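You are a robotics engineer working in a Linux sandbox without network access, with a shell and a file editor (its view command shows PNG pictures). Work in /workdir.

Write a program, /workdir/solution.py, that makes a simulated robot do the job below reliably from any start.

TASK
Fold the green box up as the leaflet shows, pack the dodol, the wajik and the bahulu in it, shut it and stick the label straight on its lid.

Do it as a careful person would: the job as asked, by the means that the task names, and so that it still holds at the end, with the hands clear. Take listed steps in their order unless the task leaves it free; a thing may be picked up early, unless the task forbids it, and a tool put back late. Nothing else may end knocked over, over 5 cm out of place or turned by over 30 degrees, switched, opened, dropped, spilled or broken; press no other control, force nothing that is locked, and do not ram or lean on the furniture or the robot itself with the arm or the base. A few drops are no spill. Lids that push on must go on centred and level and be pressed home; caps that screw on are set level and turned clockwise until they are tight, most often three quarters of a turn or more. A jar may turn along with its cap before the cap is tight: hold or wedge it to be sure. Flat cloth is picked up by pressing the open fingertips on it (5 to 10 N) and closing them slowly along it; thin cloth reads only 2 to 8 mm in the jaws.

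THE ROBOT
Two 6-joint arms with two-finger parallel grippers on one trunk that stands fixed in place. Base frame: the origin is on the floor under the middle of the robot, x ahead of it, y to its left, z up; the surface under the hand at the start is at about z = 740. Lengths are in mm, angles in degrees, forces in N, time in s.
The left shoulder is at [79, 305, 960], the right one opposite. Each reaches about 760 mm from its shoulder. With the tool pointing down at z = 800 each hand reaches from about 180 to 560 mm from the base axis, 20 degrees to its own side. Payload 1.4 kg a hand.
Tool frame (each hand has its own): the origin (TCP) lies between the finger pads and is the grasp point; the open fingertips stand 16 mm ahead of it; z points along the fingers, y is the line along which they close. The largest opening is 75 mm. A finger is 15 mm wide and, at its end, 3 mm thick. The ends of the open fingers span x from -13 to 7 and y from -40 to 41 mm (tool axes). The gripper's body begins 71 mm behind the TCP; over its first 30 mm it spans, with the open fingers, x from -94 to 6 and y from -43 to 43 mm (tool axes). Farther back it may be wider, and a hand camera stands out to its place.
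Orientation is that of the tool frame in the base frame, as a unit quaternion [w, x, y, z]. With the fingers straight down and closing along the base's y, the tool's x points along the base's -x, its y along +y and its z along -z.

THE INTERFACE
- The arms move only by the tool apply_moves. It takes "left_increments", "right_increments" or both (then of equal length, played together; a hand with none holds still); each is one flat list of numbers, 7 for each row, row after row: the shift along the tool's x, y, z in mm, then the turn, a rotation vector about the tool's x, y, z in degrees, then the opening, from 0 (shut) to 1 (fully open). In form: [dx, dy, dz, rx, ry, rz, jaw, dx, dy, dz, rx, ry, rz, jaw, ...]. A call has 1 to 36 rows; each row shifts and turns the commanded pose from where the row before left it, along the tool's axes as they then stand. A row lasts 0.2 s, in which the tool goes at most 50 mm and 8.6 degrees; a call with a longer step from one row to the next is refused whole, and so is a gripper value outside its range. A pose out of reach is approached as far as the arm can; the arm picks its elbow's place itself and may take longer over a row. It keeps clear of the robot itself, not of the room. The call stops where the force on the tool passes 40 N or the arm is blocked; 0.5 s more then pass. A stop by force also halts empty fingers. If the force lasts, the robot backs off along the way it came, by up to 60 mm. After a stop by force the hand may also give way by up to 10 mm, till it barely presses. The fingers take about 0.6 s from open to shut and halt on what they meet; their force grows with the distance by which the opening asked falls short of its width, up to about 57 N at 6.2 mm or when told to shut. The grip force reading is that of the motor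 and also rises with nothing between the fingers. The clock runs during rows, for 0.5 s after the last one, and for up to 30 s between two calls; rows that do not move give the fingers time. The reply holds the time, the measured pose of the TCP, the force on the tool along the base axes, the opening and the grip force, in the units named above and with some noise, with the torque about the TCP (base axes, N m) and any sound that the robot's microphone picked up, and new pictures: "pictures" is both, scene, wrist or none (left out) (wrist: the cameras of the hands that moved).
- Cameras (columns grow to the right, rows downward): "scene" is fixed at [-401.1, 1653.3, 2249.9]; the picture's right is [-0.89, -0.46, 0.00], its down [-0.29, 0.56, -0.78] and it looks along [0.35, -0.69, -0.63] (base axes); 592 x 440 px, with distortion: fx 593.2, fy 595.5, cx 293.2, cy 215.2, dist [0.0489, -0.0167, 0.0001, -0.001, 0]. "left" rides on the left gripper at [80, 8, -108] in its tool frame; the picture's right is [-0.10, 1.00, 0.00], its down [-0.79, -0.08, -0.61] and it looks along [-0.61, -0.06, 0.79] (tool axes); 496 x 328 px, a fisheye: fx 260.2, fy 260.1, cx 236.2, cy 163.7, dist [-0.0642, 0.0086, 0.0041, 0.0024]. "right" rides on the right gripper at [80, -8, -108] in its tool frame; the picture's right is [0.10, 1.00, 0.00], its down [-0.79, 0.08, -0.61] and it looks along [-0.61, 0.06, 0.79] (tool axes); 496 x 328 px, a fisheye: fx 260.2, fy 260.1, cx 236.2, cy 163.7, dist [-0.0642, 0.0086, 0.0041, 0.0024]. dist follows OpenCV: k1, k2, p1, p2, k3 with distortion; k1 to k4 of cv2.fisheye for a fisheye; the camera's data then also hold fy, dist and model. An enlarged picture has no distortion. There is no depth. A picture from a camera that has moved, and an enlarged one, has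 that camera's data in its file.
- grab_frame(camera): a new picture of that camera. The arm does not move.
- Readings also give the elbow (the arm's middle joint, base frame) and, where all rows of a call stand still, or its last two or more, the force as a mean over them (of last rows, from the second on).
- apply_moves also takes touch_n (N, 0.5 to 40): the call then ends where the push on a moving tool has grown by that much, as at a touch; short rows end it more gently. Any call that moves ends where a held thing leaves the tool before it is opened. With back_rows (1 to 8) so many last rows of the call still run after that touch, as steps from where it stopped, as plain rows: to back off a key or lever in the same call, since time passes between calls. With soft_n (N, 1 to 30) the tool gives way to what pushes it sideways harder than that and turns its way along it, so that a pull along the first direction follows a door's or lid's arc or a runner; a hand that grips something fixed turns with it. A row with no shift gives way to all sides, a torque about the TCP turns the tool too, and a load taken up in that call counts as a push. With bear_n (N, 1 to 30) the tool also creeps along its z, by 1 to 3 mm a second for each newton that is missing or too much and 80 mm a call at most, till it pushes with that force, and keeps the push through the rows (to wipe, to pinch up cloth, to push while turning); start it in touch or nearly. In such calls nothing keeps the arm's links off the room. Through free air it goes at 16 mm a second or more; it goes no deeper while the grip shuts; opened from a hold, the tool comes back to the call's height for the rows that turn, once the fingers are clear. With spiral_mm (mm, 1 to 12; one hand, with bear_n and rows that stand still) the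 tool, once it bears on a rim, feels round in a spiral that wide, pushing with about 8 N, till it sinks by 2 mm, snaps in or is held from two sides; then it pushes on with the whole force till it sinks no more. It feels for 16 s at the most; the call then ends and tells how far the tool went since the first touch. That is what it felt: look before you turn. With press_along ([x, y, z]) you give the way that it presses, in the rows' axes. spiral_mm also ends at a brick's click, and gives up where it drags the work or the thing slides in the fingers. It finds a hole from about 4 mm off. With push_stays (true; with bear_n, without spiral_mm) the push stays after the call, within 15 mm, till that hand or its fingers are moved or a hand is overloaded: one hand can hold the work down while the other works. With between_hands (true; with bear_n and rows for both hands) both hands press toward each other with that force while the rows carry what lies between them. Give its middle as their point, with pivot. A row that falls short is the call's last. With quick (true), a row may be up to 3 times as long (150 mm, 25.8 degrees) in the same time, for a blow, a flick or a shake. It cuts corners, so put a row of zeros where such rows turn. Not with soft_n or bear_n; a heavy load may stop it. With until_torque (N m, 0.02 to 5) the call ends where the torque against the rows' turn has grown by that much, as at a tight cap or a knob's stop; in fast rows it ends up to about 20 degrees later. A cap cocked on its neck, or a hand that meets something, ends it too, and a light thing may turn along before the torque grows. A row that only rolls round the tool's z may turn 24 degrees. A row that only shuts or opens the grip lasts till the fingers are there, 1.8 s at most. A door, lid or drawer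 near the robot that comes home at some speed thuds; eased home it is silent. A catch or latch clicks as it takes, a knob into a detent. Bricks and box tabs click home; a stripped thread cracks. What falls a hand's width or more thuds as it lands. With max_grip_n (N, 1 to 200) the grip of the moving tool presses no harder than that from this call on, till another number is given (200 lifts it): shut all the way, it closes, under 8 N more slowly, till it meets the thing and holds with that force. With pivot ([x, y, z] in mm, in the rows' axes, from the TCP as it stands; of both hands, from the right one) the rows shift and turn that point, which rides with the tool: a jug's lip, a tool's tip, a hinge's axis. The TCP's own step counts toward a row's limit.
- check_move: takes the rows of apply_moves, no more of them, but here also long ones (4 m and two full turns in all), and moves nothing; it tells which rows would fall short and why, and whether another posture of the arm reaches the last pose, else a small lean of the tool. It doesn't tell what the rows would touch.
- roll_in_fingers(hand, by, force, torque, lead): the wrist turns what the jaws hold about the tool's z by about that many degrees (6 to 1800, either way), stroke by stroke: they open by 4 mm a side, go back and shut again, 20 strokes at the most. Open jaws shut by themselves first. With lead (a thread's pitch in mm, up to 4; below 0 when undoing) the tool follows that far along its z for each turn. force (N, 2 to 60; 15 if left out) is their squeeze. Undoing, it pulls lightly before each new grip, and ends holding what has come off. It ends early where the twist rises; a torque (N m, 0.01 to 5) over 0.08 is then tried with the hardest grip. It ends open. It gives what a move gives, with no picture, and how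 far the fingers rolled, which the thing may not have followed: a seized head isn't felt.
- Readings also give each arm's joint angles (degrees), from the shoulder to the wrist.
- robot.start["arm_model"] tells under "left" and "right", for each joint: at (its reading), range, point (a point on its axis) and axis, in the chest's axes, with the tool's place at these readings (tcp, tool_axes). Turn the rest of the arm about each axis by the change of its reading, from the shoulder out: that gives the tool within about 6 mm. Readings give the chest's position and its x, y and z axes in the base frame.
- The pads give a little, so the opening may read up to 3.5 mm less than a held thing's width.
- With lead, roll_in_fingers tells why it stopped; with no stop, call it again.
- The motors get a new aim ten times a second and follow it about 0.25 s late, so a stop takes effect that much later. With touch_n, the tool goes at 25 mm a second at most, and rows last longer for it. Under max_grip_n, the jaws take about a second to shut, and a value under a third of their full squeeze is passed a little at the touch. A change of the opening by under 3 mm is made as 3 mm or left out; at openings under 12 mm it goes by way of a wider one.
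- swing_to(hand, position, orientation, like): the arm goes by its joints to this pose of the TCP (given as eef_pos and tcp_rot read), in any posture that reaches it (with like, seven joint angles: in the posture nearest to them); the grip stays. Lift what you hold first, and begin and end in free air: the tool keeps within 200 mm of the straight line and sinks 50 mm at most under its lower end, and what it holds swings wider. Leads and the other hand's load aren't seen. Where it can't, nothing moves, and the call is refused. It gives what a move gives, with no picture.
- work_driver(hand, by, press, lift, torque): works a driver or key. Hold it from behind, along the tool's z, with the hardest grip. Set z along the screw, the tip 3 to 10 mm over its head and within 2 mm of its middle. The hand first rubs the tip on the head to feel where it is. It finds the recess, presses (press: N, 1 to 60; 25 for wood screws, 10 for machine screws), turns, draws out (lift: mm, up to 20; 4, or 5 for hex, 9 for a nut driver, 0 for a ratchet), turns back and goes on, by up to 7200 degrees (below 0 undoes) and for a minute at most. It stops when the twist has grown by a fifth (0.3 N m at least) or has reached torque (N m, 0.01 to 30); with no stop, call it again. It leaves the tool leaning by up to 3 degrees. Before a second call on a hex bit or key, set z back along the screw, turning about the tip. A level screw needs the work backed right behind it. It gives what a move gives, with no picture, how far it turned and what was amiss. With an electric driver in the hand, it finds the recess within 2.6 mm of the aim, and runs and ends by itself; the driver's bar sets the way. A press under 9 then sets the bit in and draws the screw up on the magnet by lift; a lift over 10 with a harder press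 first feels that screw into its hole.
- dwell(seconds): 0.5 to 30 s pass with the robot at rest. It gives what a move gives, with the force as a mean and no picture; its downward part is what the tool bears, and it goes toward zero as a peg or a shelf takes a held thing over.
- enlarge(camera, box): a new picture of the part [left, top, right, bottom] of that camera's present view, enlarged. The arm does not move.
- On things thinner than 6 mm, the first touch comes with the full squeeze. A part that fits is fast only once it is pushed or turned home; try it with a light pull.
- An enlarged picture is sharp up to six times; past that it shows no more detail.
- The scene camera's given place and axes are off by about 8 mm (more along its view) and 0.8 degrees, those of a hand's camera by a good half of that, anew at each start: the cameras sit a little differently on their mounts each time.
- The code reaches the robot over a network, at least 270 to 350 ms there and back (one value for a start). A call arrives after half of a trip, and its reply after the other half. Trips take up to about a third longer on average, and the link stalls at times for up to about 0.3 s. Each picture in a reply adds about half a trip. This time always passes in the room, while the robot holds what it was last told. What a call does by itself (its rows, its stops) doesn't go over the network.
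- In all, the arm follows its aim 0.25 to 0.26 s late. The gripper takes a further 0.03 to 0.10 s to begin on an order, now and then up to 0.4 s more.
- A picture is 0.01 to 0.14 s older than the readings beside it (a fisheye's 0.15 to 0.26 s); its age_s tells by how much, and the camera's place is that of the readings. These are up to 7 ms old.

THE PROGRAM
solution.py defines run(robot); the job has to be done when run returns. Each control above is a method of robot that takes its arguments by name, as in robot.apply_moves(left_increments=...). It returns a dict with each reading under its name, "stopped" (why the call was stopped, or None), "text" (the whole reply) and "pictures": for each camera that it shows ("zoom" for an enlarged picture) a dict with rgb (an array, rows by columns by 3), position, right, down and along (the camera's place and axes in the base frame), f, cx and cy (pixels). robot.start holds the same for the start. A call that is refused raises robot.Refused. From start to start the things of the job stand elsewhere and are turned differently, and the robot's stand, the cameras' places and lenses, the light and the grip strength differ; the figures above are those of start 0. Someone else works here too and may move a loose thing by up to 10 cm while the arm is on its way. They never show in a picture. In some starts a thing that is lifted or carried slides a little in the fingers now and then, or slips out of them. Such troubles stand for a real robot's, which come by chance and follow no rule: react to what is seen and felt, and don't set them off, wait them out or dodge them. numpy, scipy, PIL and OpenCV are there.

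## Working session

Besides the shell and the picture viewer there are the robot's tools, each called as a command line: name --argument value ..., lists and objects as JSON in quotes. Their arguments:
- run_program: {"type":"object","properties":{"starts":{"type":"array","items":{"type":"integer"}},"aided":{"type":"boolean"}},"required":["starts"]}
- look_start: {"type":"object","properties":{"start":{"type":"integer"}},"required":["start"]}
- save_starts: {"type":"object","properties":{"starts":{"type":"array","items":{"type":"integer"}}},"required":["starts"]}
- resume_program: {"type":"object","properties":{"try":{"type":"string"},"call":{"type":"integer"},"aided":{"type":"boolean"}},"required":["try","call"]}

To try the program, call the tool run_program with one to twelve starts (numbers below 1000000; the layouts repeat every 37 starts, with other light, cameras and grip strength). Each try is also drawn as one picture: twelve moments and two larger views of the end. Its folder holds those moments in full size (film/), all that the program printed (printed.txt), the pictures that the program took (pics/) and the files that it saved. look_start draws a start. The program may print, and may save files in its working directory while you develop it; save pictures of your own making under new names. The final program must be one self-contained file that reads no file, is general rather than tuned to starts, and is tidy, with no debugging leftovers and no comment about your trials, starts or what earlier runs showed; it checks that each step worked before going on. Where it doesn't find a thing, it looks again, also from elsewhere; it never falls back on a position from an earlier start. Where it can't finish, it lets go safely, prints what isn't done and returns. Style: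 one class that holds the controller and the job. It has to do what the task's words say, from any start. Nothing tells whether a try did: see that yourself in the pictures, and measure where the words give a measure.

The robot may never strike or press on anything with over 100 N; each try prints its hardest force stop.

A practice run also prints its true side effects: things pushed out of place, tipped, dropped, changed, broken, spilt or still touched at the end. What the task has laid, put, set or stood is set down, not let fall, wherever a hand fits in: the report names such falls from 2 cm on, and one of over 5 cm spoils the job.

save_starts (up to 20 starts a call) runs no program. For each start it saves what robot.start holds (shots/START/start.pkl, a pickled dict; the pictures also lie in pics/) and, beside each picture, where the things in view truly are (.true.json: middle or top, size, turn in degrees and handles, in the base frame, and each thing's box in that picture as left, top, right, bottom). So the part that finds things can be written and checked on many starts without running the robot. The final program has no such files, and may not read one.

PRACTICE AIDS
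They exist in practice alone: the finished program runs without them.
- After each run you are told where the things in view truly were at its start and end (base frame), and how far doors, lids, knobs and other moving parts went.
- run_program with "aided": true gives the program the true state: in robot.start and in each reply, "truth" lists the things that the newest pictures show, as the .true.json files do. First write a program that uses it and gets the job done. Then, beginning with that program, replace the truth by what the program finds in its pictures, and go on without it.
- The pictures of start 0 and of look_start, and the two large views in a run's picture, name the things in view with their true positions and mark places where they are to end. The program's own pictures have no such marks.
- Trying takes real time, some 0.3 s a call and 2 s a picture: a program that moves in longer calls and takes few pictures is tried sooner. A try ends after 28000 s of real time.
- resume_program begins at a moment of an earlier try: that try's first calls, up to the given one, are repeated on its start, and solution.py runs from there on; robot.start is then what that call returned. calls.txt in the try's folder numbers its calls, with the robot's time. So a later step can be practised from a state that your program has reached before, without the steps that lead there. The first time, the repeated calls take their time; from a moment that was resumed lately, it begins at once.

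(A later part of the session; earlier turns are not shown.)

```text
truly, at the start (base frame, mm): green box middle [367.0, 59.0, 741.0], turned -65.0 degrees; dodol middle [460.0, 486.0, 749.0], turned 169.0 degrees; green box inside top [370.0, 60.0, 743.0], turned -65.0 degrees; wajik middle [400.0, 334.0, 749.0], turned 74.0 degrees; bahulu middle [369.0, 443.0, 749.0], turned -8.0 degrees; label middle [430.0, -319.0, 815.0], turned -115.0 degrees; label feeder middle [469.0, -337.0, 777.0], turned -115.0 degrees; green box right inner wall middle [452.0, -121.0, 741.0], turned to 0.0 degrees (shut 90.0, open 0.0); green box right front ear middle [341.0, -85.0, 741.0], turned to -0.0 degrees (shut 90.0, open 0.0); green box right wall top middle [437.0, -90.0, 741.0], turned to 0.0 degrees (shut 90.0, open 0.0); green box right outer wall middle [422.0, -59.0, 741.0], turned to -0.0 degrees (shut 90.0, open 0.0); green box left inner wall middle [282.0, 239.0, 741.0], turned to 0.0 degrees (shut 90.0, open 0.0); green box left wall top middle [296.0, 208.0, 741.0], turned to 0.0 degrees (shut 90.0, open 0.0)
truly, at the end (base frame, mm): green box middle [474.0, -46.0, 741.0], turned -67.0 degrees; dodol middle [460.0, 486.0, 749.0], turned 169.0 degrees; green box inside top [477.0, -45.0, 743.0], turned -67.0 degrees; wajik middle [400.0, 334.0, 749.0], turned 74.0 degrees; bahulu middle [369.0, 443.0, 749.0], turned -8.0 degrees; label middle [430.0, -319.0, 815.0], turned -115.0 degrees; green box left inner wall middle [398.0, 128.0, 764.0], turned to 43.1 degrees (shut 90.0, open 0.0); green box left lid wing middle [457.0, 60.0, 846.0], turned to -41.1 degrees (shut 90.0, open 0.0); green box left wall top middle [408.0, 105.0, 742.0], turned to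 1.2 degrees (shut 90.0, open 0.0); green box left front ear middle [397.0, 33.0, 776.0], turned to 69.1 degrees (shut 90.0, open 0.0); green box left outer wall middle [422.0, 73.0, 742.0], turned to 0.5 degrees (shut 90.0, open 0.0); green box left back ear middle [465.0, 63.0, 774.0], turned to 69.1 degrees (shut 90.0, open 0.0); green box tuck flap middle [449.0, -57.0, 891.0], turned to -52.9 degrees (shut 90.0, open 0.0); green box lid middle [490.0, -39.0, 833.0], turned to 63.2 degrees (shut 90.0, open 0.0); label feeder middle [469.0, -337.0, 777.0], turned -115.0 degrees; green box front wall middle [418.0, -70.0, 772.0], turned to 77.7 degrees (shut 90.0, open 0.0)
truly, parts that move: green box right inner wall turns from 90 (shut) to 0 (open) degrees: 0 at the start, -0.2 to 61.8 on the way, 33.8 at the end; green box right front ear turns from 90 (shut) to 0 (open) degrees: -0 at the start, -8 to 127.2 on the way, 73.5 at the end; green box right wall top turns from 90 (shut) to 0 (open) degrees: 0 at the start, -0.3 to 13 on the way, 1 at the end; green box right outer wall turns from 90 (shut) to 0 (open) degrees: -0 at the start, -0.1 to 2.6 on the way, 0 at the end; green box left inner wall turns from 90 (shut) to 0 (open) degrees: 0 at the start, -0.2 to 87.8 on the way, 43.1 at the end; green box left wall top turns from 90 (shut) to 0 (open) degrees: 0 at the start, -4.9 to 9 on the way, 1.2 at the end; green box lid turns from 90 (shut) to 0 (open) degrees: -0 at the start, -36 to 159.3 on the way, 63.2 at the end; green box left lid wing turns from 90 (shut) to 0 (open) degrees: 0 at the start, -74 to 0.8 on the way, -41.1 at the end

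start 25: the program ran to its end; ended at 1843 s after 644 calls; force stops 0; side effects: none; picture: runs/040_start25/film.png
truly, at the start (base frame, mm): green box middle [420.0, 9.0, 741.0], turned -116.0 degrees; dodol middle [591.0, 127.0, 749.0], turned -112.0 degrees; green box inside top [423.0, 8.0, 743.0], turned -116.0 degrees; wajik middle [548.0, 281.0, 749.0], turned 5.0 degrees; bahulu middle [399.0, 272.0, 749.0], turned -46.0 degrees; label middle [441.0, -482.0, 815.0], turned -86.0 degrees; green box right outer wall middle [363.0, -107.0, 741.0], turned to -0.0 degrees (shut 90.0, open 0.0); green box right wall top middle [347.0, -139.0, 741.0], turned to 0.0 degrees (shut 90.0, open 0.0); green box right front ear middle [292.0, -60.0, 741.0], turned to -0.0 degrees (shut 90.0, open 0.0); green box right inner wall middle [332.0, -169.0, 741.0], turned to 0.0 degrees (shut 90.0, open 0.0); green box left front ear middle [396.0, 153.0, 741.0], turned to -0.0 degrees (shut 90.0, open 0.0); green box right back ear middle [443.0, -134.0, 741.0], turned to 0.0 degrees (shut 90.0, open 0.0); green box front wall middle [343.0, 47.0, 741.0], turned to 0.0 degrees (shut 90.0, open 0.0); green box left outer wall middle [477.0, 126.0, 741.0], turned to -0.0 degrees (shut 90.0, open 0.0); green box left wall top middle [492.0, 158.0, 741.0], turned to 0.0 degrees (shut 90.0, open 0.0); green box left inner wall middle [507.0, 188.0, 741.0], turned to 0.0 degrees (shut 90.0, open 0.0)
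truly, at the end (base frame, mm): green box middle [474.0, -80.0, 741.0], turned 126.0 degrees; dodol middle [510.0, -121.0, 752.0], turned 126.0 degrees; green box inside top [471.0, -82.0, 743.0], turned 126.0 degrees; wajik middle [437.0, -33.0, 752.0], turned 129.0 degrees; bahulu middle [474.0, -76.0, 752.0], turned 126.0 degrees; label middle [441.0, -482.0, 815.0], turned -86.0 degrees; green box front wall middle [518.0, -48.0, 773.0], turned to 89.1 degrees (shut 90.0, open 0.0); green box left wall top middle [530.0, -157.0, 805.0], turned to 86.9 degrees (shut 90.0, open 0.0); green box left inner wall middle [528.0, -154.0, 774.0], turned to 92.4 degrees (shut 90.0, open 0.0); green box left outer wall middle [532.0, -159.0, 773.0], turned to 89.6 degrees (shut 90.0, open 0.0); green box left lid wing middle [500.0, -169.0, 857.0], turned to 89.8 degrees (shut 90.0, open 0.0); green box lid middle [430.0, -113.0, 857.0], turned to -0.5 degrees (shut 90.0, open 0.0); green box tuck flap middle [450.0, -98.0, 921.0], turned to 66.3 degrees (shut 90.0, open 0.0); green box back wall middle [430.0, -112.0, 773.0], turned to 89.7 degrees (shut 90.0, open 0.0); green box right wall top middle [418.0, -3.0, 805.0], turned to 81.1 degrees (shut 90.0, open 0.0); green box right inner wall middle [420.0, -6.0, 775.0], turned to 98.2 degrees (shut 90.0, open 0.0)
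truly, parts that move: green box right outer wall turns from 90 (shut) to 0 (open) degrees: -0 at the start, -0 to 90.5 on the way, 89.6 at the end; green box right wall top turns from 90 (shut) to 0 (open) degrees: 0 at the start, -2.5 to 82.2 on the way, 81.1 at the end; green box right front ear turns from 90 (shut) to 0 (open) degrees: -0 at the start, -9.8 to 147.3 on the way, 89.5 at the end; green box right inner wall turns from 90 (shut) to 0 (open) degrees: 0 at the start, -0.2 to 139.8 on the way, 98.2 at the end; green box left front ear turns from 90 (shut) to 0 (open) degrees: -0 at the start, -9.8 to 123.8 on the way, 89.5 at the end; green box right back ear turns from 90 (shut) to 0 (open) degrees: 0 at the start, -11 to 131.1 on the way, 89.5 at the end; green box front wall turns from 90 (shut) to 0 (open) degrees: 0 at the start, 0 to 141.1 on the way, 89.1 at the end; green box left outer wall turns from 90 (shut) to 0 (open) degrees: -0 at the start, -1.5 to 92.1 on the way, 89.6 at the end

start 26: the program ran to its end; ended at 2073 s after 769 calls; force stops 0; side effects: none; picture: runs/040_start26/film.png
truly, at the start (base frame, mm): green box middle [441.0, 28.0, 741.0], turned -94.0 degrees; dodol middle [734.0, 312.0, 749.0], turned -8.0 degrees; green box inside top [445.0, 27.0, 743.0], turned -94.0 degrees; wajik middle [539.0, 430.0, 749.0], turned -178.0 degrees; bahulu middle [416.0, 382.0, 749.0], turned 69.0 degrees; label middle [627.0, -279.0, 815.0], turned -67.0 degrees; green box right front ear middle [349.0, -85.0, 741.0], turned to -0.0 degrees (shut 90.0, open 0.0); green box front wall middle [356.0, 34.0, 741.0], turned to 0.0 degrees (shut 90.0, open 0.0); green box right outer wall middle [432.0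, -102.0, 741.0], turned to -0.0 degrees (shut 90.0, open 0.0); green box right wall top middle [429.0, -137.0, 741.0], turned to 0.0 degrees (shut 90.0, open 0.0); green box right inner wall middle [427.0, -171.0, 741.0], turned to 0.0 degrees (shut 90.0, open 0.0); green box left front ear middle [366.0, 152.0, 741.0], turned to -0.0 degrees (shut 90.0, open 0.0); green box right back ear middle [516.0, -97.0, 741.0], turned to 0.0 degrees (shut 90.0, open 0.0); green box back wall middle [527.0, 21.0, 741.0], turned to -0.0 degrees (shut 90.0, open 0.0); green box left outer wall middle [451.0, 157.0, 741.0], turned to -0.0 degrees (shut 90.0, open 0.0); green box left wall top middle [453.0, 192.0, 741.0], turned to 0.0 degrees (shut 90.0, open 0.0)
truly, at the end (base frame, mm): green box middle [313.0, 25.0, 741.0], turned -55.0 degrees; dodol middle [286.0, 78.0, 752.0], turned 119.0 degrees; green box inside top [317.0, 27.0, 743.0], turned -55.0 degrees; wajik middle [354.0, -20.0, 752.0], turned 130.0 degrees; bahulu middle [316.0, 25.0, 752.0], turned 126.0 degrees; label middle [627.0, -279.0, 815.0], turned -67.0 degrees; green box lid middle [321.0, 30.0, 834.0], turned to 53.9 degrees (shut 90.0, open 0.0); green box tuck flap middle [267.0, -7.0, 849.0], turned to 69.0 degrees (shut 90.0, open 0.0); green box left lid wing middle [260.0, 95.0, 816.0], turned to 88.9 degrees (shut 90.0, open 0.0); green box left wall top middle [259.0, 103.0, 806.0], turned to 73.1 degrees (shut 90.0, open 0.0); green box right lid wing middle [360.0, -49.0, 816.0], turned to 88.3 degrees (shut 90.0, open 0.0); green box back wall middle [357.0, 55.0, 773.0], turned to 91.2 degrees (shut 90.0, open 0.0); green box right wall top middle [368.0, -53.0, 805.0], turned to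 79.3 degrees (shut 90.0, open 0.0); green box left inner wall middle [261.0, 100.0, 775.0], turned to 106.0 degrees (shut 90.0, open 0.0); green box left outer wall middle [257.0, 106.0, 773.0], turned to 89.8 degrees (shut 90.0, open 0.0); green box front wall middle [270.0, -6.0, 773.0], turned to 91.1 degrees (shut 90.0, open 0.0)
truly, parts that move: green box right front ear turns from 90 (shut) to 0 (open) degrees: -0 at the start, -6.7 to 126.3 on the way, 89.5 at the end; green box front wall turns from 90 (shut) to 0 (open) degrees: 0 at the start, 0 to 138.2 on the way, 91.1 at the end; green box right outer wall turns from 90 (shut) to 0 (open) degrees: -0 at the start, -0.1 to 90.5 on the way, 89.6 at the end; green box right wall top turns from 90 (shut) to 0 (open) degrees: 0 at the start, -0.2 to 80.3 on the way, 79.3 at the end; green box right inner wall turns from 90 (shut) to 0 (open) degrees: 0 at the start, -0.3 to 133.1 on the way, 99.4 at the end; green box left front ear turns from 90 (shut) to 0 (open) degrees: -0 at the start, -6.7 to 128 on the way, 89.5 at the end; green box right back ear turns from 90 (shut) to 0 (open) degrees: 0 at the start, -27.8 to 124.5 on the way, 89.5 at the end; green box back wall turns from 90 (shut) to 0 (open) degrees: -0 at the start, -0.1 to 147.7 on the way, 91.2 at the end
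```

```bash
cd /workdir; cat sm.sh; for n in 1 4 6 10 11 12 16 17 18 20 25 26; do echo "## $n: $(grep -E '^(END|ALL DONE|SHUT FAILED|TRAY DONE|Traceback)' runs/040_start$n/out.txt | tr '\n' '|')"; grep SNAG runs/040_start$n/out.txt | sort | uniq -c | sort -rn | head -5; done
```

```text
#!/bin/bash
# sm.sh file: one line per step
python3 - "$@" <<'PY'
import sys,re
for f in sys.argv[1:]:
    print('#',f); cur=''; n=0
    for l in open(f):
        l=l.rstrip()
        if l.startswith('==='):
            print(cur[:260]); m=re.match(r'=== (.*) by (\w)\w+ t=(\d+)\S* cost (\S+) along (\[.*?\]) box (\[.*?\])(.*)',l); cur=f"{m[3]} {m[1]} {m[2]} {re.sub(r'[.]\d','',' '.join((m[6]+m[7]).split()))}"; n=None
        elif re.match(r'\[\d+\] (near|pinch|first|over)',l) and n is None: n=re.match(r'\[(\d+)',l)[1]; cur+=f' c{n}'
        elif 'look' in l and '~' in l and 'NEW' in l: cur+=' | '+' '.join(re.findall(r'\w+=\S+\)',l))
        elif 'NONE' in l: cur+=' NONE'
        elif any(k in l for k in ('SNAG','SIM ','STOPPED','SOUND','Error','DONE')): cur+=' !'+' '.join(l.split()).replace('SIM ','')[:70]
    print(cur[:400])
PY
## 1: END Snag('fold')|
     46 SNAG no step can be done with the box where it is
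## 4: TRAY DONE|END Snag('wajik')|
     10 SNAG no step can be done with the box where it is
## 6: TRAY DONE|SHUT FAILED Snag('shut')|END Snag('shut')|
      2 SNAG the right hand has no free way
      1 SNAG the arm stopped: stopped in row 12 (right hand): the force on the tool passed its limit at 40 N (the readings are from after the stop); the commanded pose is now the measured one
## 10: TRAY DONE|SHUT FAILED Over()|END Over()|
      1 SNAG the arm stopped: stopped in row 6 (right hand): the force on the tool passed its limit at 40 N (the readings are from after the stop); the commanded pose is now the measured one
      1 SNAG the arm stopped: stopped in row 3 (left hand): the held thing left the tool; the commanded pose is now the measured one
      1 SNAG the arm stopped: right hand out of reach, approached as far as the arm canrow 1 (row 1: the arm would meet the other arm; short by 19.0 mm and 4.0 degrees)
## 11: Traceback (most recent call last):|
## 12: END Over()|
## 16: END Over()|
      1 SNAG the box is not as it was
      1 SNAG the arm stopped: right hand out of reach, approached as far as the arm canrow 8 (row 8: the arm would meet the other arm; short by 5.0 mm and 1.0 degrees)
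      1 SNAG the arm stopped: right hand out of reach, approached as far as the arm canrow 6 (row 6: the arm would meet the robot's body; short by 9.0 mm and 2.0 degrees)
      1 SNAG the arm stopped: right hand out of reach, approached as far as the arm canrow 6 (row 6: the arm would meet the robot's body; short by 6.0 mm and 1.0 degrees)
      1 SNAG the arm stopped: right hand out of reach, approached as far as the arm canrow 6 (row 6: the arm would meet the robot's body; short by 13.0 mm and 2.0 degrees)
## 17: TRAY DONE|SHUT FAILED Snag('shut')|ALL DONE|
      6 SNAG no step can be done with the box where it is
      1 SNAG the arm stopped: left hand out of reach, approached as far as the arm canrow 26 (row 26: the arm would meet the other arm; short by 9.0 mm and 1.0 degrees)
## 18: END Over()|
## 20: END Snag('fold')|
     39 SNAG no step can be done with the box where it is
      1 SNAG the box is not as it was
      1 SNAG the arm stopped: stopped in row 13 (left hand): the force on the tool passed its limit at 40 N (the readings are from after the stop); the commanded pose is now the measured one
## 25: TRAY DONE|SHUT FAILED Snag('shut')|END Snag('shut')|
      2 SNAG the wajik is not in the fingers
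      1 SNAG the arm stopped: stopped in row 5 (left hand): the held thing left the tool; the commanded pose is now the measured one
      1 SNAG the arm stopped: left hand out of reach, approached as far as the arm canrow 3 (row 3: the arm would meet the other arm; short by 4.0 mm and 0.0 degrees)
      1 SNAG the arm stopped: left hand out of reach, approached as far as the arm canrow 15 (row 15: the arm would meet the other arm; short by 36.0 mm and 0.0 degrees)
      1 SNAG no step can be done with the box where it is
## 26: TRAY DONE|SHUT FAILED Snag('shut')|END Snag('shut')|
      1 SNAG the flap is not in the fingers
      1 SNAG the dodol is not in the fingers
      1 SNAG the box is not as it was
      1 SNAG the arm stopped: stopped in row 4 (left hand): the held thing left the tool; the commanded pose is now the measured one
      1 SNAG the arm stopped: stopped in row 2 (right hand): the arm was blocked; the commanded pose is now the measured one
```

```bash
cd /workdir; cut -c1-330 v/dryall.txt | awk '{print}' | sed -E 's/\| [0-9]+ steps/|/' | awk '{n=length($0); print substr($0,1,60) " ... " substr($0, n-60)}' | head -5; wc -l v/dryall.txt; grep -c ' done$' v/dryall.txt; grep -v ' done$' v/dryall.txt | awk '{n=length($0); print substr($0,1,50) " ... " substr($0, n-260)}'
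```

```text
0 [ 363.  128. -136.] edge 209 | 1 slides 336s cpu 51 |  Lli ... : 25, 'left inner': 25, 'right inner': 25}[ 365.  121. -118.]
1 [222. 133. -87.] edge 138 | 10 slides 1377s cpu 125 |  Lt  ... 0 rollright putdodol putwajik makeroom putbahulu bendlwat-18b
2 [ 368. -205.  -57.] edge 241 | 8 slides 1332s cpu 129 |  L ... dodol putwajik makeroom putbahulu bendlwat-18byt bendrwat-18b
3 [425. -61.  50.] edge 260 | 7 slides 1312s cpu 123 |  Lli  ... yt >418,66,-92 bendlwat-18byt bendtat-15bylw >398,67,-127 shu
4 [ 366.  -59. -118.] edge 184 | 6 slides 1362s cpu 118 |  L ... ahulu putbahulu bendrwat0byt bendlwat-18byt bendtat-15bylw >4
48 v/dryall.txt
40
0 [ 363.  128. -136.] edge 209 | 15 steps 1 slides ... 0 [ 363.  128. -136.] edge 209 | 15 steps 1 slides 336s cpu 51 |  Lli Lt Lf Ff Ff >373,124,-117 Lri !is ... {'front': 84, 'tuck': 25, 'left inner': 25, 'right inner': 25}[ 365.  121. -118.]
6 [ 251.  -17. -112.] edge 139 | 41 steps 7 slides ... 88, 'tuck': 65, 'left front ear': 88, 'left back ear': 88, 'left outer': 90, 'left top': 81, 'left inner': 99, 'left wing': 87, 'right front ear': 88, 'right back ear': 88, 'right outer': 90, 'right top': 81, 'right inner': 99, 'right wing': 87}[389. -16. -68.]
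11 [ 369.  140. -171.] edge 160 | 39 steps 6 slide ...  'tuck': 65, 'left front ear': 88, 'left back ear': 88, 'left outer': 90, 'left top': 81, 'left inner': 99, 'left wing': 87, 'right front ear': 88, 'right back ear': 88, 'right outer': 90, 'right top': 81, 'right inner': 99, 'right wing': 87}[ 368.   86. -103.]
23 [368.  42. -87.] edge 260 | 14 steps 1 slides 3 ... 23 [368.  42. -87.] edge 260 | 14 steps 1 slides 313s cpu 23 |  Lli Lri Lf Ff >358,114,-66 Lt !is ... {'front': 84, 'tuck': 25, 'left inner': 25, 'right inner': 25}[361. 109. -66.]
26 [441.  28. -94.] edge 260 | 41 steps 7 slides 1 ... lfe Prbe Prfe Fli raiseleft rollleft Fri raiseright >439,32,-104 rollright nudge putdodol putdodol putwajik makeroom putbahulu bendrwat18byt >435,42,-97 bendlwat-18byt bendtat-15bylw >375,5,-106 >393,8,-108 shutlid !lid ... not done: the label is not on the lid
37 [ 363.  128. -136.] edge 209 | 15 steps 1 slide ... 37 [ 363.  128. -136.] edge 209 | 15 steps 1 slides 337s cpu 66 |  Lli Lt Lf Ff Ff >371,147,-120 Lri !is ... {'front': 84, 'tuck': 25, 'left inner': 25, 'right inner': 25}[ 370.  141. -121.]
43 [ 251.  -17. -112.] edge 139 | 41 steps 7 slide ... 88, 'tuck': 65, 'left front ear': 88, 'left back ear': 88, 'left outer': 90, 'left top': 81, 'left inner': 99, 'left wing': 87, 'right front ear': 88, 'right back ear': 88, 'right outer': 90, 'right top': 81, 'right inner': 99, 'right wing': 87}[441.   4. -76.]
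48 [ 369.  140. -171.] edge 160 | 41 steps 8 slide ... 88, 'tuck': 65, 'left front ear': 88, 'left back ear': 88, 'left outer': 90, 'left top': 81, 'left inner': 99, 'left wing': 87, 'right front ear': 88, 'right back ear': 88, 'right outer': 90, 'right top': 81, 'right inner': 99, 'right wing': 87}[422. 119. -84.]
```

```bash
cd /workdir; ./sm.sh runs/040_start1/out.txt | cut -c1-200; tail -30 runs/040_start11/out.txt | cut -c1-200
```

```text
# runs/040_start1/out.txt

93 lever tuck l [216 137 -86] c43 | tuck=8(8)
127 lever tuck l [214 138 -86. ] c53 | tuck=28(29)
158 slide by tuck l [210 137 -85] to [290 137 -85] !STOPPED stopped in row 14 (left hand): the held thing left the tool; t !STOPPED stopped in row 4 (left hand): the held thing left the tool; th c65 |
181 lever right inner r [268 130 -84] c71 | ri=18(18)
212 slide by right inner r [265 134 -85] to [285 134 -85] c81 | rt=1(1) ri=29(26)
227 lever left inner l [283 161. -86. ] c88 | li=22(23)
262 slide by right inner r [282 160 -84] to [305 106 -68] c98 | rt=1(1) ri=31(28)
279 lever front l [302 121 -69] c105 | front=4(5)
316 lever front l [298 119 -70] c115 | front=20(23)
347 slide by right inner r [298. 121 -70] to [300 95 -62] !STOPPED stopped in row 15 (right hand): the held thing left the tool;  c127 | rt=0(1) ri=32(29)
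371 fold front from 84 to 95 r [294 106 -63. ] !STOPPED stopped in row 16 (right hand): the held thing left the tool;  !STOPPED stopped in row 3 (right hand): the held thing left the tool; t c136 | fr
391 fold front from 90 to 142 l [313 119 -61. ] c145 | front=83(83)
436 lift the lid l [310 126 -61] c155 | back=52(0) lid=-3(1) tuck=17(11)
471 slide by front l [311 130 -60] to [313 126 -52] c163 | front=83(83) lid=-3(0) tuck=17(11) rt=-2(1)
495 push back l [315 125. -54] c172 | back=87(84) lbe=0(-15)
553 push right back ear r [311 126 -53] c184 | rbe=76(75) rw=-4(0)
609 push right front ear r [308 118 -51] c195 | rfe=-1(74) rt=-2(1) ri=32(28) rw=-7(0)
675 slide by front l [308 118 -51] to [326 122 -75] c209 | front=82(83) rt=-4(1)
699 push left back ear l [329 122 -76] c217 NONE NONE | tuck=8(2) lfe=-2(1) lbe=55(53) lw=43(36) rfe=77(97) rbe=78(75) rt=-4(1)
781 slide by front l [292 82 -50] to [329 107 -74] c233 | front=82(83) tuck=8(2) lfe=-2(1) lw=43(36) rfe=77(74) rt=-4(1)
825 push left back ear l [328 102 -75] c241 | lbe=67(73) rfe=77(74) rt=-3(1) ri=31(28)
870 push left front ear l [330 101. -74] c252 | front=83(89) lfe=76(79) lbe=70(73) rt=-3(1) ri=31(28)
908 fold right inner from 84 to 95 r [330 104. -75. ] c260 | front=83(89) lfe=75(78) rt=-3(1) ri=45(40)
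927 raise right r [318 103 -75] c269 | front=78(89) rbe=73(90) ro=50(50) rt=-3(0) ri=45(32)
975 roll right r [317. 101 -76] c285 !STOPPED stopped in row 1 (right hand): the held thing left the tool; t !SOUND heard click, click | back=88(71)
1082 slide by front l [320. 103 -76] to [ 380. 64 -100] c324 | front=91(91)
1110 fold left inner from 56 to 112 l [ 374. 68 -101. ] !STOPPED stopped in row 11 (left hand): the held thing left the tool; t c331 | lt=1(-1) li=52(54)
1137 slide by front r [375 57 -98] to [355 37 -98] c340 | front=90(91) rfe=84(90) rbe=83(90)
1156 raise left l [ 366 44 -100] c349 | lfe=80(84) lo=44(88) li=54(46) rfe=84(90) rbe=83(90) ri=51(100) !SNAG no step can be done with the box where it is | lo=45(88) li=54(46) rfe=84(90) rbe=83(90) !
  look left [13] hits 249 0.96 misfit 6 place [ 366.1  140.1 -170.8]   0.1s
  look left [15] hits 289 0.92 misfit 3 place [ 365.9  140.4 -170.8]   0.1s
  look left [17] hits 221 0.88 misfit 0 place [ 365.8  140.5 -170.8]   0.1s
  look left [19] hits 316 0.89 misfit 3 place [ 366.1  140.3 -170.8]   0.2s
  look right [22] hits 259 0.78 misfit 0 place [ 365.6  141.6 -170.9]   0.1s
  look right [24] hits 262 0.86 misfit 2 place [ 365.4  140.3 -170.8]   0.1s
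  look right [26] hits 234 0.89 misfit 1 place [ 365.9  140.9 -170.6]   0.1s
  look right [28] hits 275 0.90 misfit 2 place [ 366.1  141.3 -170.5]   0.2s
  look right [30] hits 232 0.89 misfit 0 place [ 365.8  141.  -170.6]   0.1s
  look right [32] hits 300 0.88 misfit 5 place [ 366.   141.3 -170.6]   0.3s
  look right [34] hits 236 0.90 misfit 11 place [ 365.6  140.4 -170.7]   0.1s
  look right [36] hits 198 0.85 misfit 1 place [ 365.6  140.4 -170.7]   0.1s
  look right [38] hits 295 0.87 misfit 2 place [ 365.4  140.2 -170.7]   0.2s
Traceback (most recent call last):
  File "solution.py", line 2610, in run
    try: experiment(p)
         ~~~~~~~~~~^^^
  File "solution.py", line 2699, in experiment
    if not first: start_up(p); checkpoint(p, 0)
                  ~~~~~~~~^^^
  File "solution.py", line 2655, in start_up
    p.get_bearings(); t = p.robot.truth['green box']; p.offset = p.box @ inv(planar(*t['centre'][:2], t['yaw']))
    ~~~~~~~~~~~~~~^^
  File "solution.py", line 2521, in get_bearings
    self.seek_label()
    ~~~~~~~~~~~~~~~^^
  File "solution.py", line 1238, in seek_label
    raise Snag("the label can't be found")
<run_path>.Snag: the label can't be found
```

View /workdir/runs/040_start17/film.png

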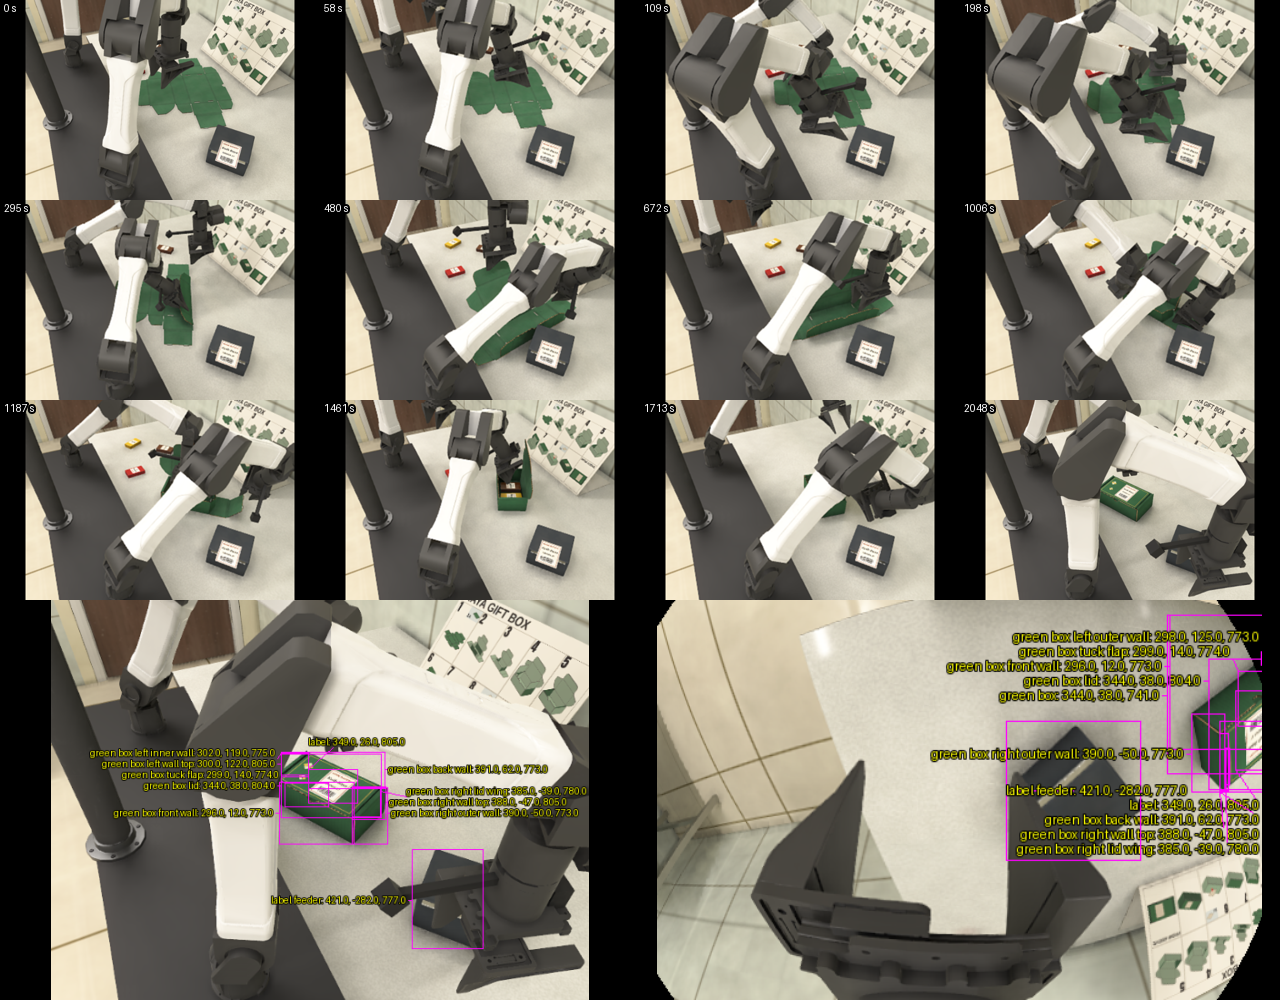

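```bash
cd /workdir; ./sm.sh runs/040_start17/out.txt | cut -c1-190 | tail -32; grep -n "shut the lid" runs/040_start17/out.txt; awk '/=== shut the lid/{f=1} f' runs/040_start17/out.txt | cut -c1-210 | sed -E 's/ +/ /g' | head -70
```

```text
652 slide by front r [406. -82 -3] to [382 -20 -51] c198 | front=83(84) lw=0(-6)
684 push right back ear r [386 -21 -52. ] c207 | lw=0(-6) rbe=77(76)
740 push right front ear r [386 -23. -51] c218 | lw=0(-6) rfe=72(70) rw=5(0)
789 slide by front l [384. -10 -50] to [422 12 -66] c228 | front=83(84) lw=0(-6)
820 push left back ear l [416 9 -66. ] c236 | lbe=72(73) lw=-1(-6)
865 push left front ear l [419 7 -65] c246 | lfe=39(44)
908 push left front ear l [425. 2 -66] c259 | lfe=73(74) lw=-10(-6)
951 fold left inner from 56 to 112 l [423 1 -67] !STOPPED stopped in row 13 (left hand): the held thing left the tool; t c270 | lt=2(-0) li=47(52) lw=-3(-6) rfe=73(80)
973 raise left l [430 -11 -66] c283 | lbe=75(90) lo=49(50) rfe=74(70)
1019 roll left l [428 -8 -65] c297 !STOPPED stopped in row 3 (left hand): the held thing left the tool; th !STOPPED stopped in row 1 (left hand): the held thing left the tool; th !STOPPED st
1114 slide by front l [439 -11 -65] to [440 7 -41] c331 | front=89(90) lfe=84(90) lbe=84(90) rfe=74(70)
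1136 fold right inner from 84 to 95 r [443 5 -41] !STOPPED stopped in row 16 (right hand): the held thing left the tool;  c339 | lfe=84(90) lbe=84(90) rt=2(0) ri=45(45) !SNAG no step can be 
1177 slide by front l [429 11 -43. ] to [469 52 -91. ] c351 | front=90(91) lfe=83(90) lbe=84(90)
1197 raise right r [463 54 -90] c361 | lfe=83(90) lbe=84(90) rfe=71(84) rbe=75(89) ro=45(89) ri=45(39)
1243 slide by front r [460 53 -91] to [ 460 34 -115] c374 | front=90(90) lfe=83(90) lbe=84(90) rbe=80(84) ri=45(39)
1263 roll right r [ 461 37 -115] c382 !STOPPED stopped in row 1 (right hand): the arm was blocked; the comman !SOUND heard click, click | lfe=83(90) lbe=84(90) !TRAY DONE
1371 put the dodol l [ 459 36 -115] c427 | lfe=83(90) lbe=84(90)
1424 put the wajik l [ 461 36 -115] c455 | lfe=83(90) lbe=84(90) rt=79(82)
1448 make room r [ 457 39 -116] c469 | lfe=83(90) lbe=84(90)
1507 put the bahulu l [ 457. 38 -116] NONE c496 | lfe=83(90) lbe=84(90)
1552 put the bahulu l [ 456. 38 -117] c523 | lfe=83(90) lbe=84(90)
1575 slide by front r [ 456 39 -116] to [ 416 18 -100] c535 | front=92(90) lfe=83(90) lbe=84(90) rfe=85(90) rbe=84(90)
1602 bend left wing at -18 by tuck l [415. 20 -99] c544 | lfe=82(90) lbe=83(90) lw=87(90) rfe=85(90) rbe=84(90)
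1657 bend right wing at 18 by tuck r [414 21 -99] c558 | lfe=82(90) lbe=83(90) lw=87(90) rfe=83(90) rbe=83(90) rw=89(89)
1704 bend tuck at -15 by left wing l [ 414 23. -100] c571 | tuck=70(71) lfe=82(90) lbe=83(90) rfe=83(90) rbe=83(90)
1757 slide by front r [ 412 25 -100] to [452 84 -60] c583 | front=90(91) lfe=82(90) lbe=83(90) li=96(100) rfe=83(90) rbe=83(90)
1793 shut the lid l [446 79 -61] c590 | lid=18(11) tuck=62(76) lfe=82(90) lbe=83(90) li=96(100) lw=83(87) rfe=83(90) rbe=83(90)
1830 shut the lid l [415 78 -61] c608 NONE | lid=97(15) tuck=63(86) lfe=82(90) lbe=83(90) li=96(100) lw=83(87) rfe=83(90) rbe=83(90)
1878 shut the lid l [368 54 -61] c631 | lid=37(42) lfe=82(90) lbe=83(90) li=97(100) rfe=83(90) rbe=83(90)
1913 shut the lid l [345 49 -60] c649 | lid=89(91) lfe=82(90) lbe=83(90) li=97(100) rfe=83(90) rbe=83(90)
1983 lay the label r [342 34 -58] c683 | lfe=82(90) lbe=83(90) li=97(100) rfe=83(90) rbe=83(90)
2014 press the label on l [341 40. -58] c698 | lfe=82(90) lbe=83(90) li=96(100) rfe=83(90) rbe=83(90) !ALL DONE
416:=== shut the lid by left t=1793.3 cost -18 along [ 4.7 -2.1 -8.6] box [446.1  79.3 -61.5] 
427:=== shut the lid by left t=1830.9 cost -26 along [ 4.7 -2.1 -8.6] box [415.4  78.1 -61.8] 
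439:=== shut the lid by left t=1878.9 cost -30 along [ 2.4 -2.3 -9.4] box [368.5  54.6 -61.4] 
449:=== shut the lid by left t=1913.0 cost -30 along [ 0.  -2.3 -9.7] box [345.9  49.3 -60.9] 
=== shut the lid by left t=1793.3 cost -18 along [ 4.7 -2.1 -8.6] box [446.1 79.3 -61.5] 
 look left [589] hits 99 0.81 misfit 0 place [446.2 79.2 -61.6] lfe=82(90)~2.5 lbe=83(90)~2.5 li=96(100)~3.5 lw=83(87)~2.0 rfe=83(90)~2.5 rbe=83(90)~2.5 0.1s
[590] near t=1807.4 | l tip[-40.2 54.3 187.3] err[ 2.1 -0.4 -3.2] F[1.3 1.5 0.6] w75.1 g0 B456,81,741,-61,0 bw=89.7 lbe=89.5 lfe=89.5 liw=99.9 llw=87.4 low=89.7 lwt=79.3 rlw=88.8 tf=71.2
[593] over t=1812.5 | l tip[-37. 13. 128.7] err[ 5.4 11.1 1.4] F[0.2 1.2 3.2] w59.1 g1 B455,81,741,-61,0 bw=91.2 lbe=89.5 lfe=89.5 liw=99.9 llw=87.4 low=89.7 lwt=79.3 l=10.3 rlw=88.8 tf=115.7
[597] down t=1819.5 | l tip[-38.4 -11.3 85.8] err[4.1 1.1 5.3] F[-0.3 -1.2 6.5] w35.4 g3 B428,68,742,-62,0 bw=91.2 fw=90.7 lbe=89.5 lfe=89.5 liw=100.0 llw=87.4 low=89.7 lwt=79.3 l=33.7 tf=144.5
[599] home t=1824.1 | l tip[-32.4 -25.1 95.5] err[10.2 36.4 26.2] F[-4.2 -0.9 19.2] w75.1 g0 B426,67,742,-64,0 bw=89.8 fw=90.6 lbe=89.5 lfe=89.5 liw=100.0 llw=87.4 low=89.7 lwt=79.3 l=14.4 tf=85.8
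[601] leave t=1827.3 | l tip[-44.3 -57.7 137.7] err[-1.8 3.8 -1.6] F[-1.1 -0.1 -1.5] w75.1 g0 B406,62,741,-57,0 bw=91.2 fw=90.6 lbe=89.5 lfe=89.5 liw=100.0 llw=87.4 low=89.7 lwt=79.2 l=15.2 tf=83.5
[603] away t=1830.9 | l tip[-41.4 54.9 232.2] err[ 0.8 0.3 -1.3] F[-1.7 -2.7 -0.9] w75.1 g0 B413,70,741,-61,0 bw=89.2 lbe=89.5 liw=100.0 llw=87.4 low=89.7 lwt=79.2 l=11.2 rlw=88.7 rwt=81.9 tf=75.8
 look left [605] hits 105 0.67 misfit 0 place [415.4 78.1 -61.8] NEW lid=18(11)~3.9 tuck=62(76)~2.9 lfe=82(90)~2.5 lbe=83(90)~2.5 li=96(100)~3.5 lw=83(87)~2.9 rfe=83(90)~2.5 rbe=83(90)~2.5 2.8s
 INSPECT True {'tuck': (62, 76), 'place': array([11.4, 8. , -0.7])}
steps 51 shut
=== shut the lid by left t=1830.9 cost -26 along [ 4.7 -2.1 -8.6] box [415.4 78.1 -61.8] 
 look left [607] hits 91 0.73 misfit 5 place [414.6 76.5 -61.8] lid=18(11)~3.1 tuck=63(76)~2.9 lfe=82(90)~2.5 lbe=83(90)~2.5 li=96(100)~3.5 lw=83(87)~2.9 rfe=83(90)~2.5 rbe=83(90)~2.5 0.2s
[608] near t=1840.7 | l tip[ 9.3 19.2 180.1] err[ 1.8 0.4 -0.5] F[-0.6 -0.3 0.6] w75.1 g0 B413,70,741,-61,0 bw=89.2 fw=90.6 liw=100.0 llw=87.4 lwt=79.2 l=11.2 riw=97.4 rlw=88.7 rwt=81.9 tf=75.8
[611] over t=1845.8 | l tip[ 7.1 3.3 127.2] err[-0.8 0.3 -1.4] F[-0.3 -1.1 3.3] w61.0 g0 B413,70,741,-61,0 bw=89.9 fw=90.6 liw=100.0 llw=87.4 lwt=79.2 l=21.9 riw=97.4 rlw=88.7 rwt=81.9 tf=115.1
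[615] down t=1852.5 | l tip[11.9 -0.1 91.3] err[3.8 7.8 9.4] F[1. 1.9 4.2] w34.3 g3 B412,69,741,-61,0 bw=91.2 fw=90.6 liw=100.0 llw=87.4 lwt=79.2 l=32.4 riw=97.4 rlw=88.7 rwt=81.8 tf=146.4
[617] home t=1856.9 | l tip[ 19. -30.6 92.5] err[10.8 29.6 21.9] F[-3.9 0.7 16.9] w75.1 g2 B401,59,741,-62,0 bw=91.2 fw=90.6 llw=87.4 lwt=79.2 l=22.7 riw=97.5 rlw=88.7 row=89.6 rwt=81.8 tf=86.4
[619] leave t=1860.2 | l tip[ 6.5 -55.5 138.6] err[-1.3 4.7 -2. ] F[ 0. -0.1 -1.3] w74.8 g0 B380,54,741,-61,0 bw=91.2 fw=90.6 liw=100.0 llw=87.4 lwt=79.2 l=15.7 riw=97.5 rlw=88.7 rwt=81.8 tf=86.1
[621] away t=1863.5 | l tip[ 8.3 18.7 220.7] err[ 1. -0.1 -2.8] F[-2. -2.8 -0.7] w74.8 g0 B380,54,741,-61,0 bw=91.2 lbe=89.5 liw=100.0 llw=87.4 lwt=79.2 l=14.6 riw=97.5 rlw=88.7 rwt=81.8 tf=86.1
 look left [623] NONE 4.8s
 look left [625] hits 236 0.63 misfit 1 place [368.2 53.9 -61.4] NEW lid=97(15)~1.0 tuck=63(86)~7.0 lfe=82(90)~2.5 lbe=83(90)~1.0 li=96(100)~3.5 lw=83(87)~2.9 rfe=83(90)~2.5 rbe=83(90)~2.5 3.8s
 look right [627] hits 220 0.76 misfit 1 place [368.5 54.6 -61.4] lid=14(15)~1.7 lfe=82(90)~2.5 lbe=83(90)~1.5 li=97(100)~3.3 rfe=83(90)~2.5 rbe=83(90)~2.5 1.0s
steps 52 shut
=== shut the lid by left t=1878.9 cost -30 along [ 2.4 -2.3 -9.4] box [368.5 54.6 -61.4] 
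 look left [630] hits 125 0.91 misfit 4 place [368.7 54.4 -61.4] lfe=82(90)~2.5 lbe=83(90)~1.5 li=97(100)~3.5 rfe=83(90)~2.5 rbe=83(90)~2.5 0.2s
[631] near t=1890.1 | l tip[ 7.2 21.6 158.7] err[ 1.1 -0. -5.9] F[ 1.1 1.6 -0.1] w74.8 g0 B380,54,741,-61,0 bw=91.2 fw=90.6 liw=100.0 llw=87.4 lwt=79.2 l=14.6 riw=97.5 rlw=88.7 rwt=81.8 tf=86.1
[634] over t=1895.3 | l tip[ 8.6 0.1 127.3] err[2.4 0.5 1.3] F[0.9 1.4 1.2] w62.6 g0 B380,54,741,-61,0 bw=91.2 fw=90.6 liw=100.0 llw=87.4 lwt=79.2 l=22.9 riw=97.5 rlw=88.7 rwt=81.8 tf=102.0
[638] down t=1902.1 | l tip[ 9.5 -12.6 84.6] err[ 3.2 -0.7 4.2] F[ 0.3 -0.6 4.7] w32.4 g4 B374,51,741,-61,0 bw=91.2 fw=90.6 llw=88.3 lwt=79.2 l=57.0 rfe=89.5 riw=97.5 rlw=88.7 rwt=81.8 tf=145.0
[640] home t=1906.7 | l tip[ 13. -36.4 76.5] err[ 6.7 26.1 8.4] F[1.7 1.2 5.3] w75.1 g0 B371,48,741,-61,0 bw=91.2 fw=90.6 llw=88.6 lwt=79.2 l=67.9 rfe=89.5 riw=97.5 rlw=88.7 rwt=81.8 tf=93.9
[642] leave t=1910.0 | l tip[ 4.4 -58.3 136.7] err[-1.7 4.4 -1.4] F[-0.7 0.4 -0.9] w75.1 g0 B359,42,741,-61,0 bw=91.2 fw=90.6 lfe=89.5 liw=100.0 llw=88.8 lwt=79.2 l=42.4 rlw=88.8 rwt=81.8 tf=82.4
[644] away t=1913.0 | l tip[ 4.9 21. 203.9] err[-1.1 -0.6 -3.8] F[-1.2 -0.9 -0.8] w75.1 g0 B359,42,741,-61,0 bw=91.2 lbe=89.5 liw=100.0 llw=88.8 lwt=79.2 l=42.4 riw=97.5 rlw=88.8 rwt=81.8 tf=82.4
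 look left [646] hits 114 0.70 misfit 0 place [345.9 49.3 -60.9] NEW lid=37(42)~2.9 lfe=82(90)~2.5 lbe=83(90)~2.5 li=97(100)~3.5 rfe=83(90)~2.5 rbe=83(90)~2.5 0.6s
steps 53 shut
=== shut the lid by left t=1913.0 cost -30 along [ 0. -2.3 -9.7] box [345.9 49.3 -60.9] 
 look left [648] hits 194 0.70 misfit 11 place [348.1 43. -60.9] lid=39(42)~1.3 lfe=82(90)~2.5 lbe=83(90)~2.5 li=97(100)~3.5 rfe=83(90)~2.5 rbe=83(90)~2.5 0.2s
[649] near t=1921.7 | l tip[-24.8 -13.1 124. ] err[-2. -1.1 -3.9] F[0.1 0.2 0.1] w75.1 g0 B359,42,741,-61,0 bw=91.2 fw=90.6 lfe=89.5 liw=100.0 llw=88.8 low=89.7 lwt=79.2 l=42.4 rlw=88.8 tf=82.4
[652] over t=1926.8 | l tip[-23.3 -12. 109.7] err[-0.5 -2.1 -2.3] F[2.7 0.3 0.6] w64.0 g1 B360,43,741,-61,0 bw=90.8 fw=90.6 lfe=89.5 liw=100.1 llw=88.8 low=89.7 lwt=79.2 l=45.5 rlw=88.8 tf=92.1
[656] down t=1933.6 | l tip[-23.5 -15.5 72.8] err[-0.5 -4.5 -3.8] F[ 0.7 -1.6 3.1] w30.5 g2 B364,46,741,-61,0 bw=90.4 fw=90.6 lbe=89.5 lfe=89.5 liw=100.1 llw=88.8 low=89.7 lwt=79.1 l=75.0 tf=133.8
[658] home t=1938.2 | l tip[-21.9 -55.7 61.5] err[ 1.3 8.5 -1.8] F[0.3 3. 6.7] w75.1 g1 B350,40,741,-59,0 bw=91.2 fw=89.2 lbe=89.5 lfe=89.5 liw=100.1 llw=89.1 low=89.7 lwt=79.1 l=91.3 tf=88.5
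[660] press t=1940.4 | l tip[-21.3 -55.3 60.3] err[ 2. 8.8 -2.9] F[ 0.3 2.4 24.5] w75.1 g1 B350,40,741,-59,0 bw=91.2 fw=89.2 lbe=89.5 lfe=89.5 liw=100.1 llw=89.1 low=89.7 lwt=79.1 l=91.3 tf=88.4
[663] leave t=1958.4 | l tip[-23.5 -62. 131.4] err[-0.7 2.2 -1.8] F[ 0.3 1.4 -0.8] w74.8 g0 B350,40,741,-59,0 bw=91.2 fw=89.2 lfe=89.5 liw=100.1 llw=89.1 low=89.7 lwt=79.1 l=91.3 rwt=81.7 tf=88.3
[665] away t=1960.8 | l tip[-23.2 -12.5 169.9] err[-0.7 -0.5 -1. ] F[-1.3 0.3 -0.8] w74.8 g0 B350,40,741,-59,0 bw=91.2 fw=89.2 lfe=89.5 liw=100.1 llw=89.1 low=89.7 lwt=79.1 l=91.3 rwt=81.7 tf=88.3
 look left [667] hits 173 0.74 misfit 0 place [342.9 34.4 -58.7] NEW lid=89(91)~1.5 lfe=82(90)~2.5 lbe=83(90)~2.5 li=97(100)~3.5 rfe=83(90)~2.5 rbe=83(90)~2.5 1.2s
SHUT FAILED Snag('shut')
steps 54 label
[671] near t=1971.6 | r tip[ 317.2 -195.5 88.3] err[-1.1 -1.6 -1.1] F[ 1. -0.8 1.8] w44.0 g0 B350,40,741,-59,0 bw=91.2 fw=89.2 lfe=89.5 liw=100.1 llw=89.1 low=89.7 lwt=79.1 l=91.3 rwt=81.7 tf=88.3
[673] on t=1974.0 | r tip[ 315.9 -176.6 72.6] err[ 0.6 -3. -2.4] F[-0.3 -0.4 0.3] w44.0 g0 B350,40,741,-59,0 bw=91.2 fw=89.2 lfe=89.5 liw=100.1 llw=89.1 low=89.7 lwt=79.1 l=91.3 rwt=81.7 tf=88.3
[677] pinch t=1979.1 | r tip[ 317. -171.5 81.6] err[1.6 2.8 6. ] F[-0.3 -0.5 0.5] w0.3 g55 B350,40,741,-59,0 bw=91.2 fw=89.2 lfe=89.5 liw=100.1 llw=89.1 low=89.7 lwt=79.1 l=91.3 rwt=81.7 tf=88.3
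[678] off t=1983.3 | r tip[ 318.8 -203.7 160. ] err[-0.8 -0.4 -0. ] F[ 1.1 -0.2 -1.5] w0.3 g55 B350,40,741,-59,0 bw=91.2 fw=89.2 lfe=89.5 liw=100.1 llw=89.1 low=89.7 lwt=79.1 l=91.3 rwt=81.7 tf=88.3
=== lay the label by right t=1983.3 cost -60 along [ 0. 5.7 -8.2] box [342.9 34.4 -58.7] 
 look right [682] hits 107 0.66 misfit 5 place [342.5 32.8 -58.8] lid=88(91)~1.5 lfe=82(90)~2.5 lbe=83(90)~2.5 li=97(100)~3.5 rfe=83(90)~2.5 rbe=83(90)~2.5 0.7s
[683] near t=1993.9 | r tip[ 4.7 5.7 127.2] err[ 1.7 -2. -4.5] F[-0.4 0.6 2. ] w0.3 g56 B350,40,741,-59,0 bw=91.2 fw=89.2 llw=89.1 lwt=79.1 l=91.3 rfe=89.5 riw=97.6 rlw=89.1 row=89.6 rwt=81.7 tf=88.3
[686] down t=2000.1 | r tip[ 3.1 -17.9 70.2] err[0.1 1.3 2.1] F[ 0.3 -2.8 8.8] w0.3 g55 B352,42,741,-59,0 bw=91.0 fw=89.3 llw=89.1 lwt=79.1 l=91.5 rfe=89.5 riw=97.6 rlw=89.1 row=89.6 rwt=81.7 tf=88.1
[690] leave t=2010.3 | r tip[ 1.7 -63. 133.9] err[-1.2 -2. 0. ] F[ 0.3 0.5 -1.5] w20.2 g0 | l tip[-14. 37.4 65.6] err[ 1.1 -3.1 1. ] F[-1.8 -0.2 9.7] w0.0 g38 B351,41,741,-59,0 bw=91.2 fw=89.2 lbe=89.
 look right [694] hits 274 0.84 misfit 0 place [341.3 40. -58.8] NEW lfe=82(90)~2.5 lbe=83(90)~2.5 li=97(100)~3.5 rfe=83(90)~2.5 rbe=83(90)~2.5 0.7s
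=== press the label on by left t=2014.8 cost -33 along [ 0. -0. -10.] box [341.3 40. -58.8] 
 look left [697] hits 214 0.92 misfit 2 place [341.3 40.2 -59. ] lfe=82(90)~2.5 lbe=83(90)~2.5 li=96(100)~3.5 rfe=83(90)~2.5 rbe=83(90)~2.5 0.2s
[698] near t=2026.8 | l tip[12.1 -3.6 79.1] err[ 0. -1.2 -2.8] F[-0.7 0.3 0.7] w0.0 g40 B351,41,741,-59,0 bw=91.2 fw=89.2 llw=89.1 lwt=79.1 l=91.3 rfe=89.5 riw=97.6 rlw=89.1 row=89.6 rwt=81.7 tf=88.3
[702] press t=2044.5 | l tip[-8.6 -1.8 72. ] err[-1.7 0.5 -3.8] F[ 1. 0.3 -1.6] w0.0 g40 B344,38,741,-62,0 bw=91.1 fw=89.3 lbe=89.5 liw=100.1 llw=89.1 low=89.7 lwt=79.1 l=89.9 rlw=89.0 rwt=81.6 tf=89.7
[703] leave t=2046.4 | l tip[ -6.7 -0.1 136. ] err[ 0.4 2.2 -0.9] F[-0.5 -0.1 -1.2] w0.0 g40 B344,38,741,-62,0 bw=91.1 fw=89.3 liw=100.1 llw=89.1 low=89.7 lwt=79.1 l=89.9 riw=97.6 rlw=89.0 rwt=81.6 tf=89.7
 look left [704] hits 191 0.82 misfit 2 place [337.6 39.6 -61.7] NEW lfe=82(90)~2.5 lbe=83(90)~2.5 li=96(100)~3.5 rfe=83(90)~2.5 rbe=83(90)~2.5 0.7s
 look left [705] hits 207 0.94 misfit 3 place [336.7 39.2 -62.2] back=87(91)~0.9 lid=88(90)~1.2 lfe=82(90)~2.5 lbe=83(90)~2.5 li=96(100)~3.5 rfe=83(90)~2.5 rbe=83(90)~2.5 0.3s
ALL DONE
[705] end t=2046.4 B344,38,741,-62,0 bw=91.1 fw=89.3 liw=100.1 llw=89.1 low=89.7 lwt=79.1 l=89.9 riw=97.6 rlw=89.0 rwt=81.6 tf=89.7
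```

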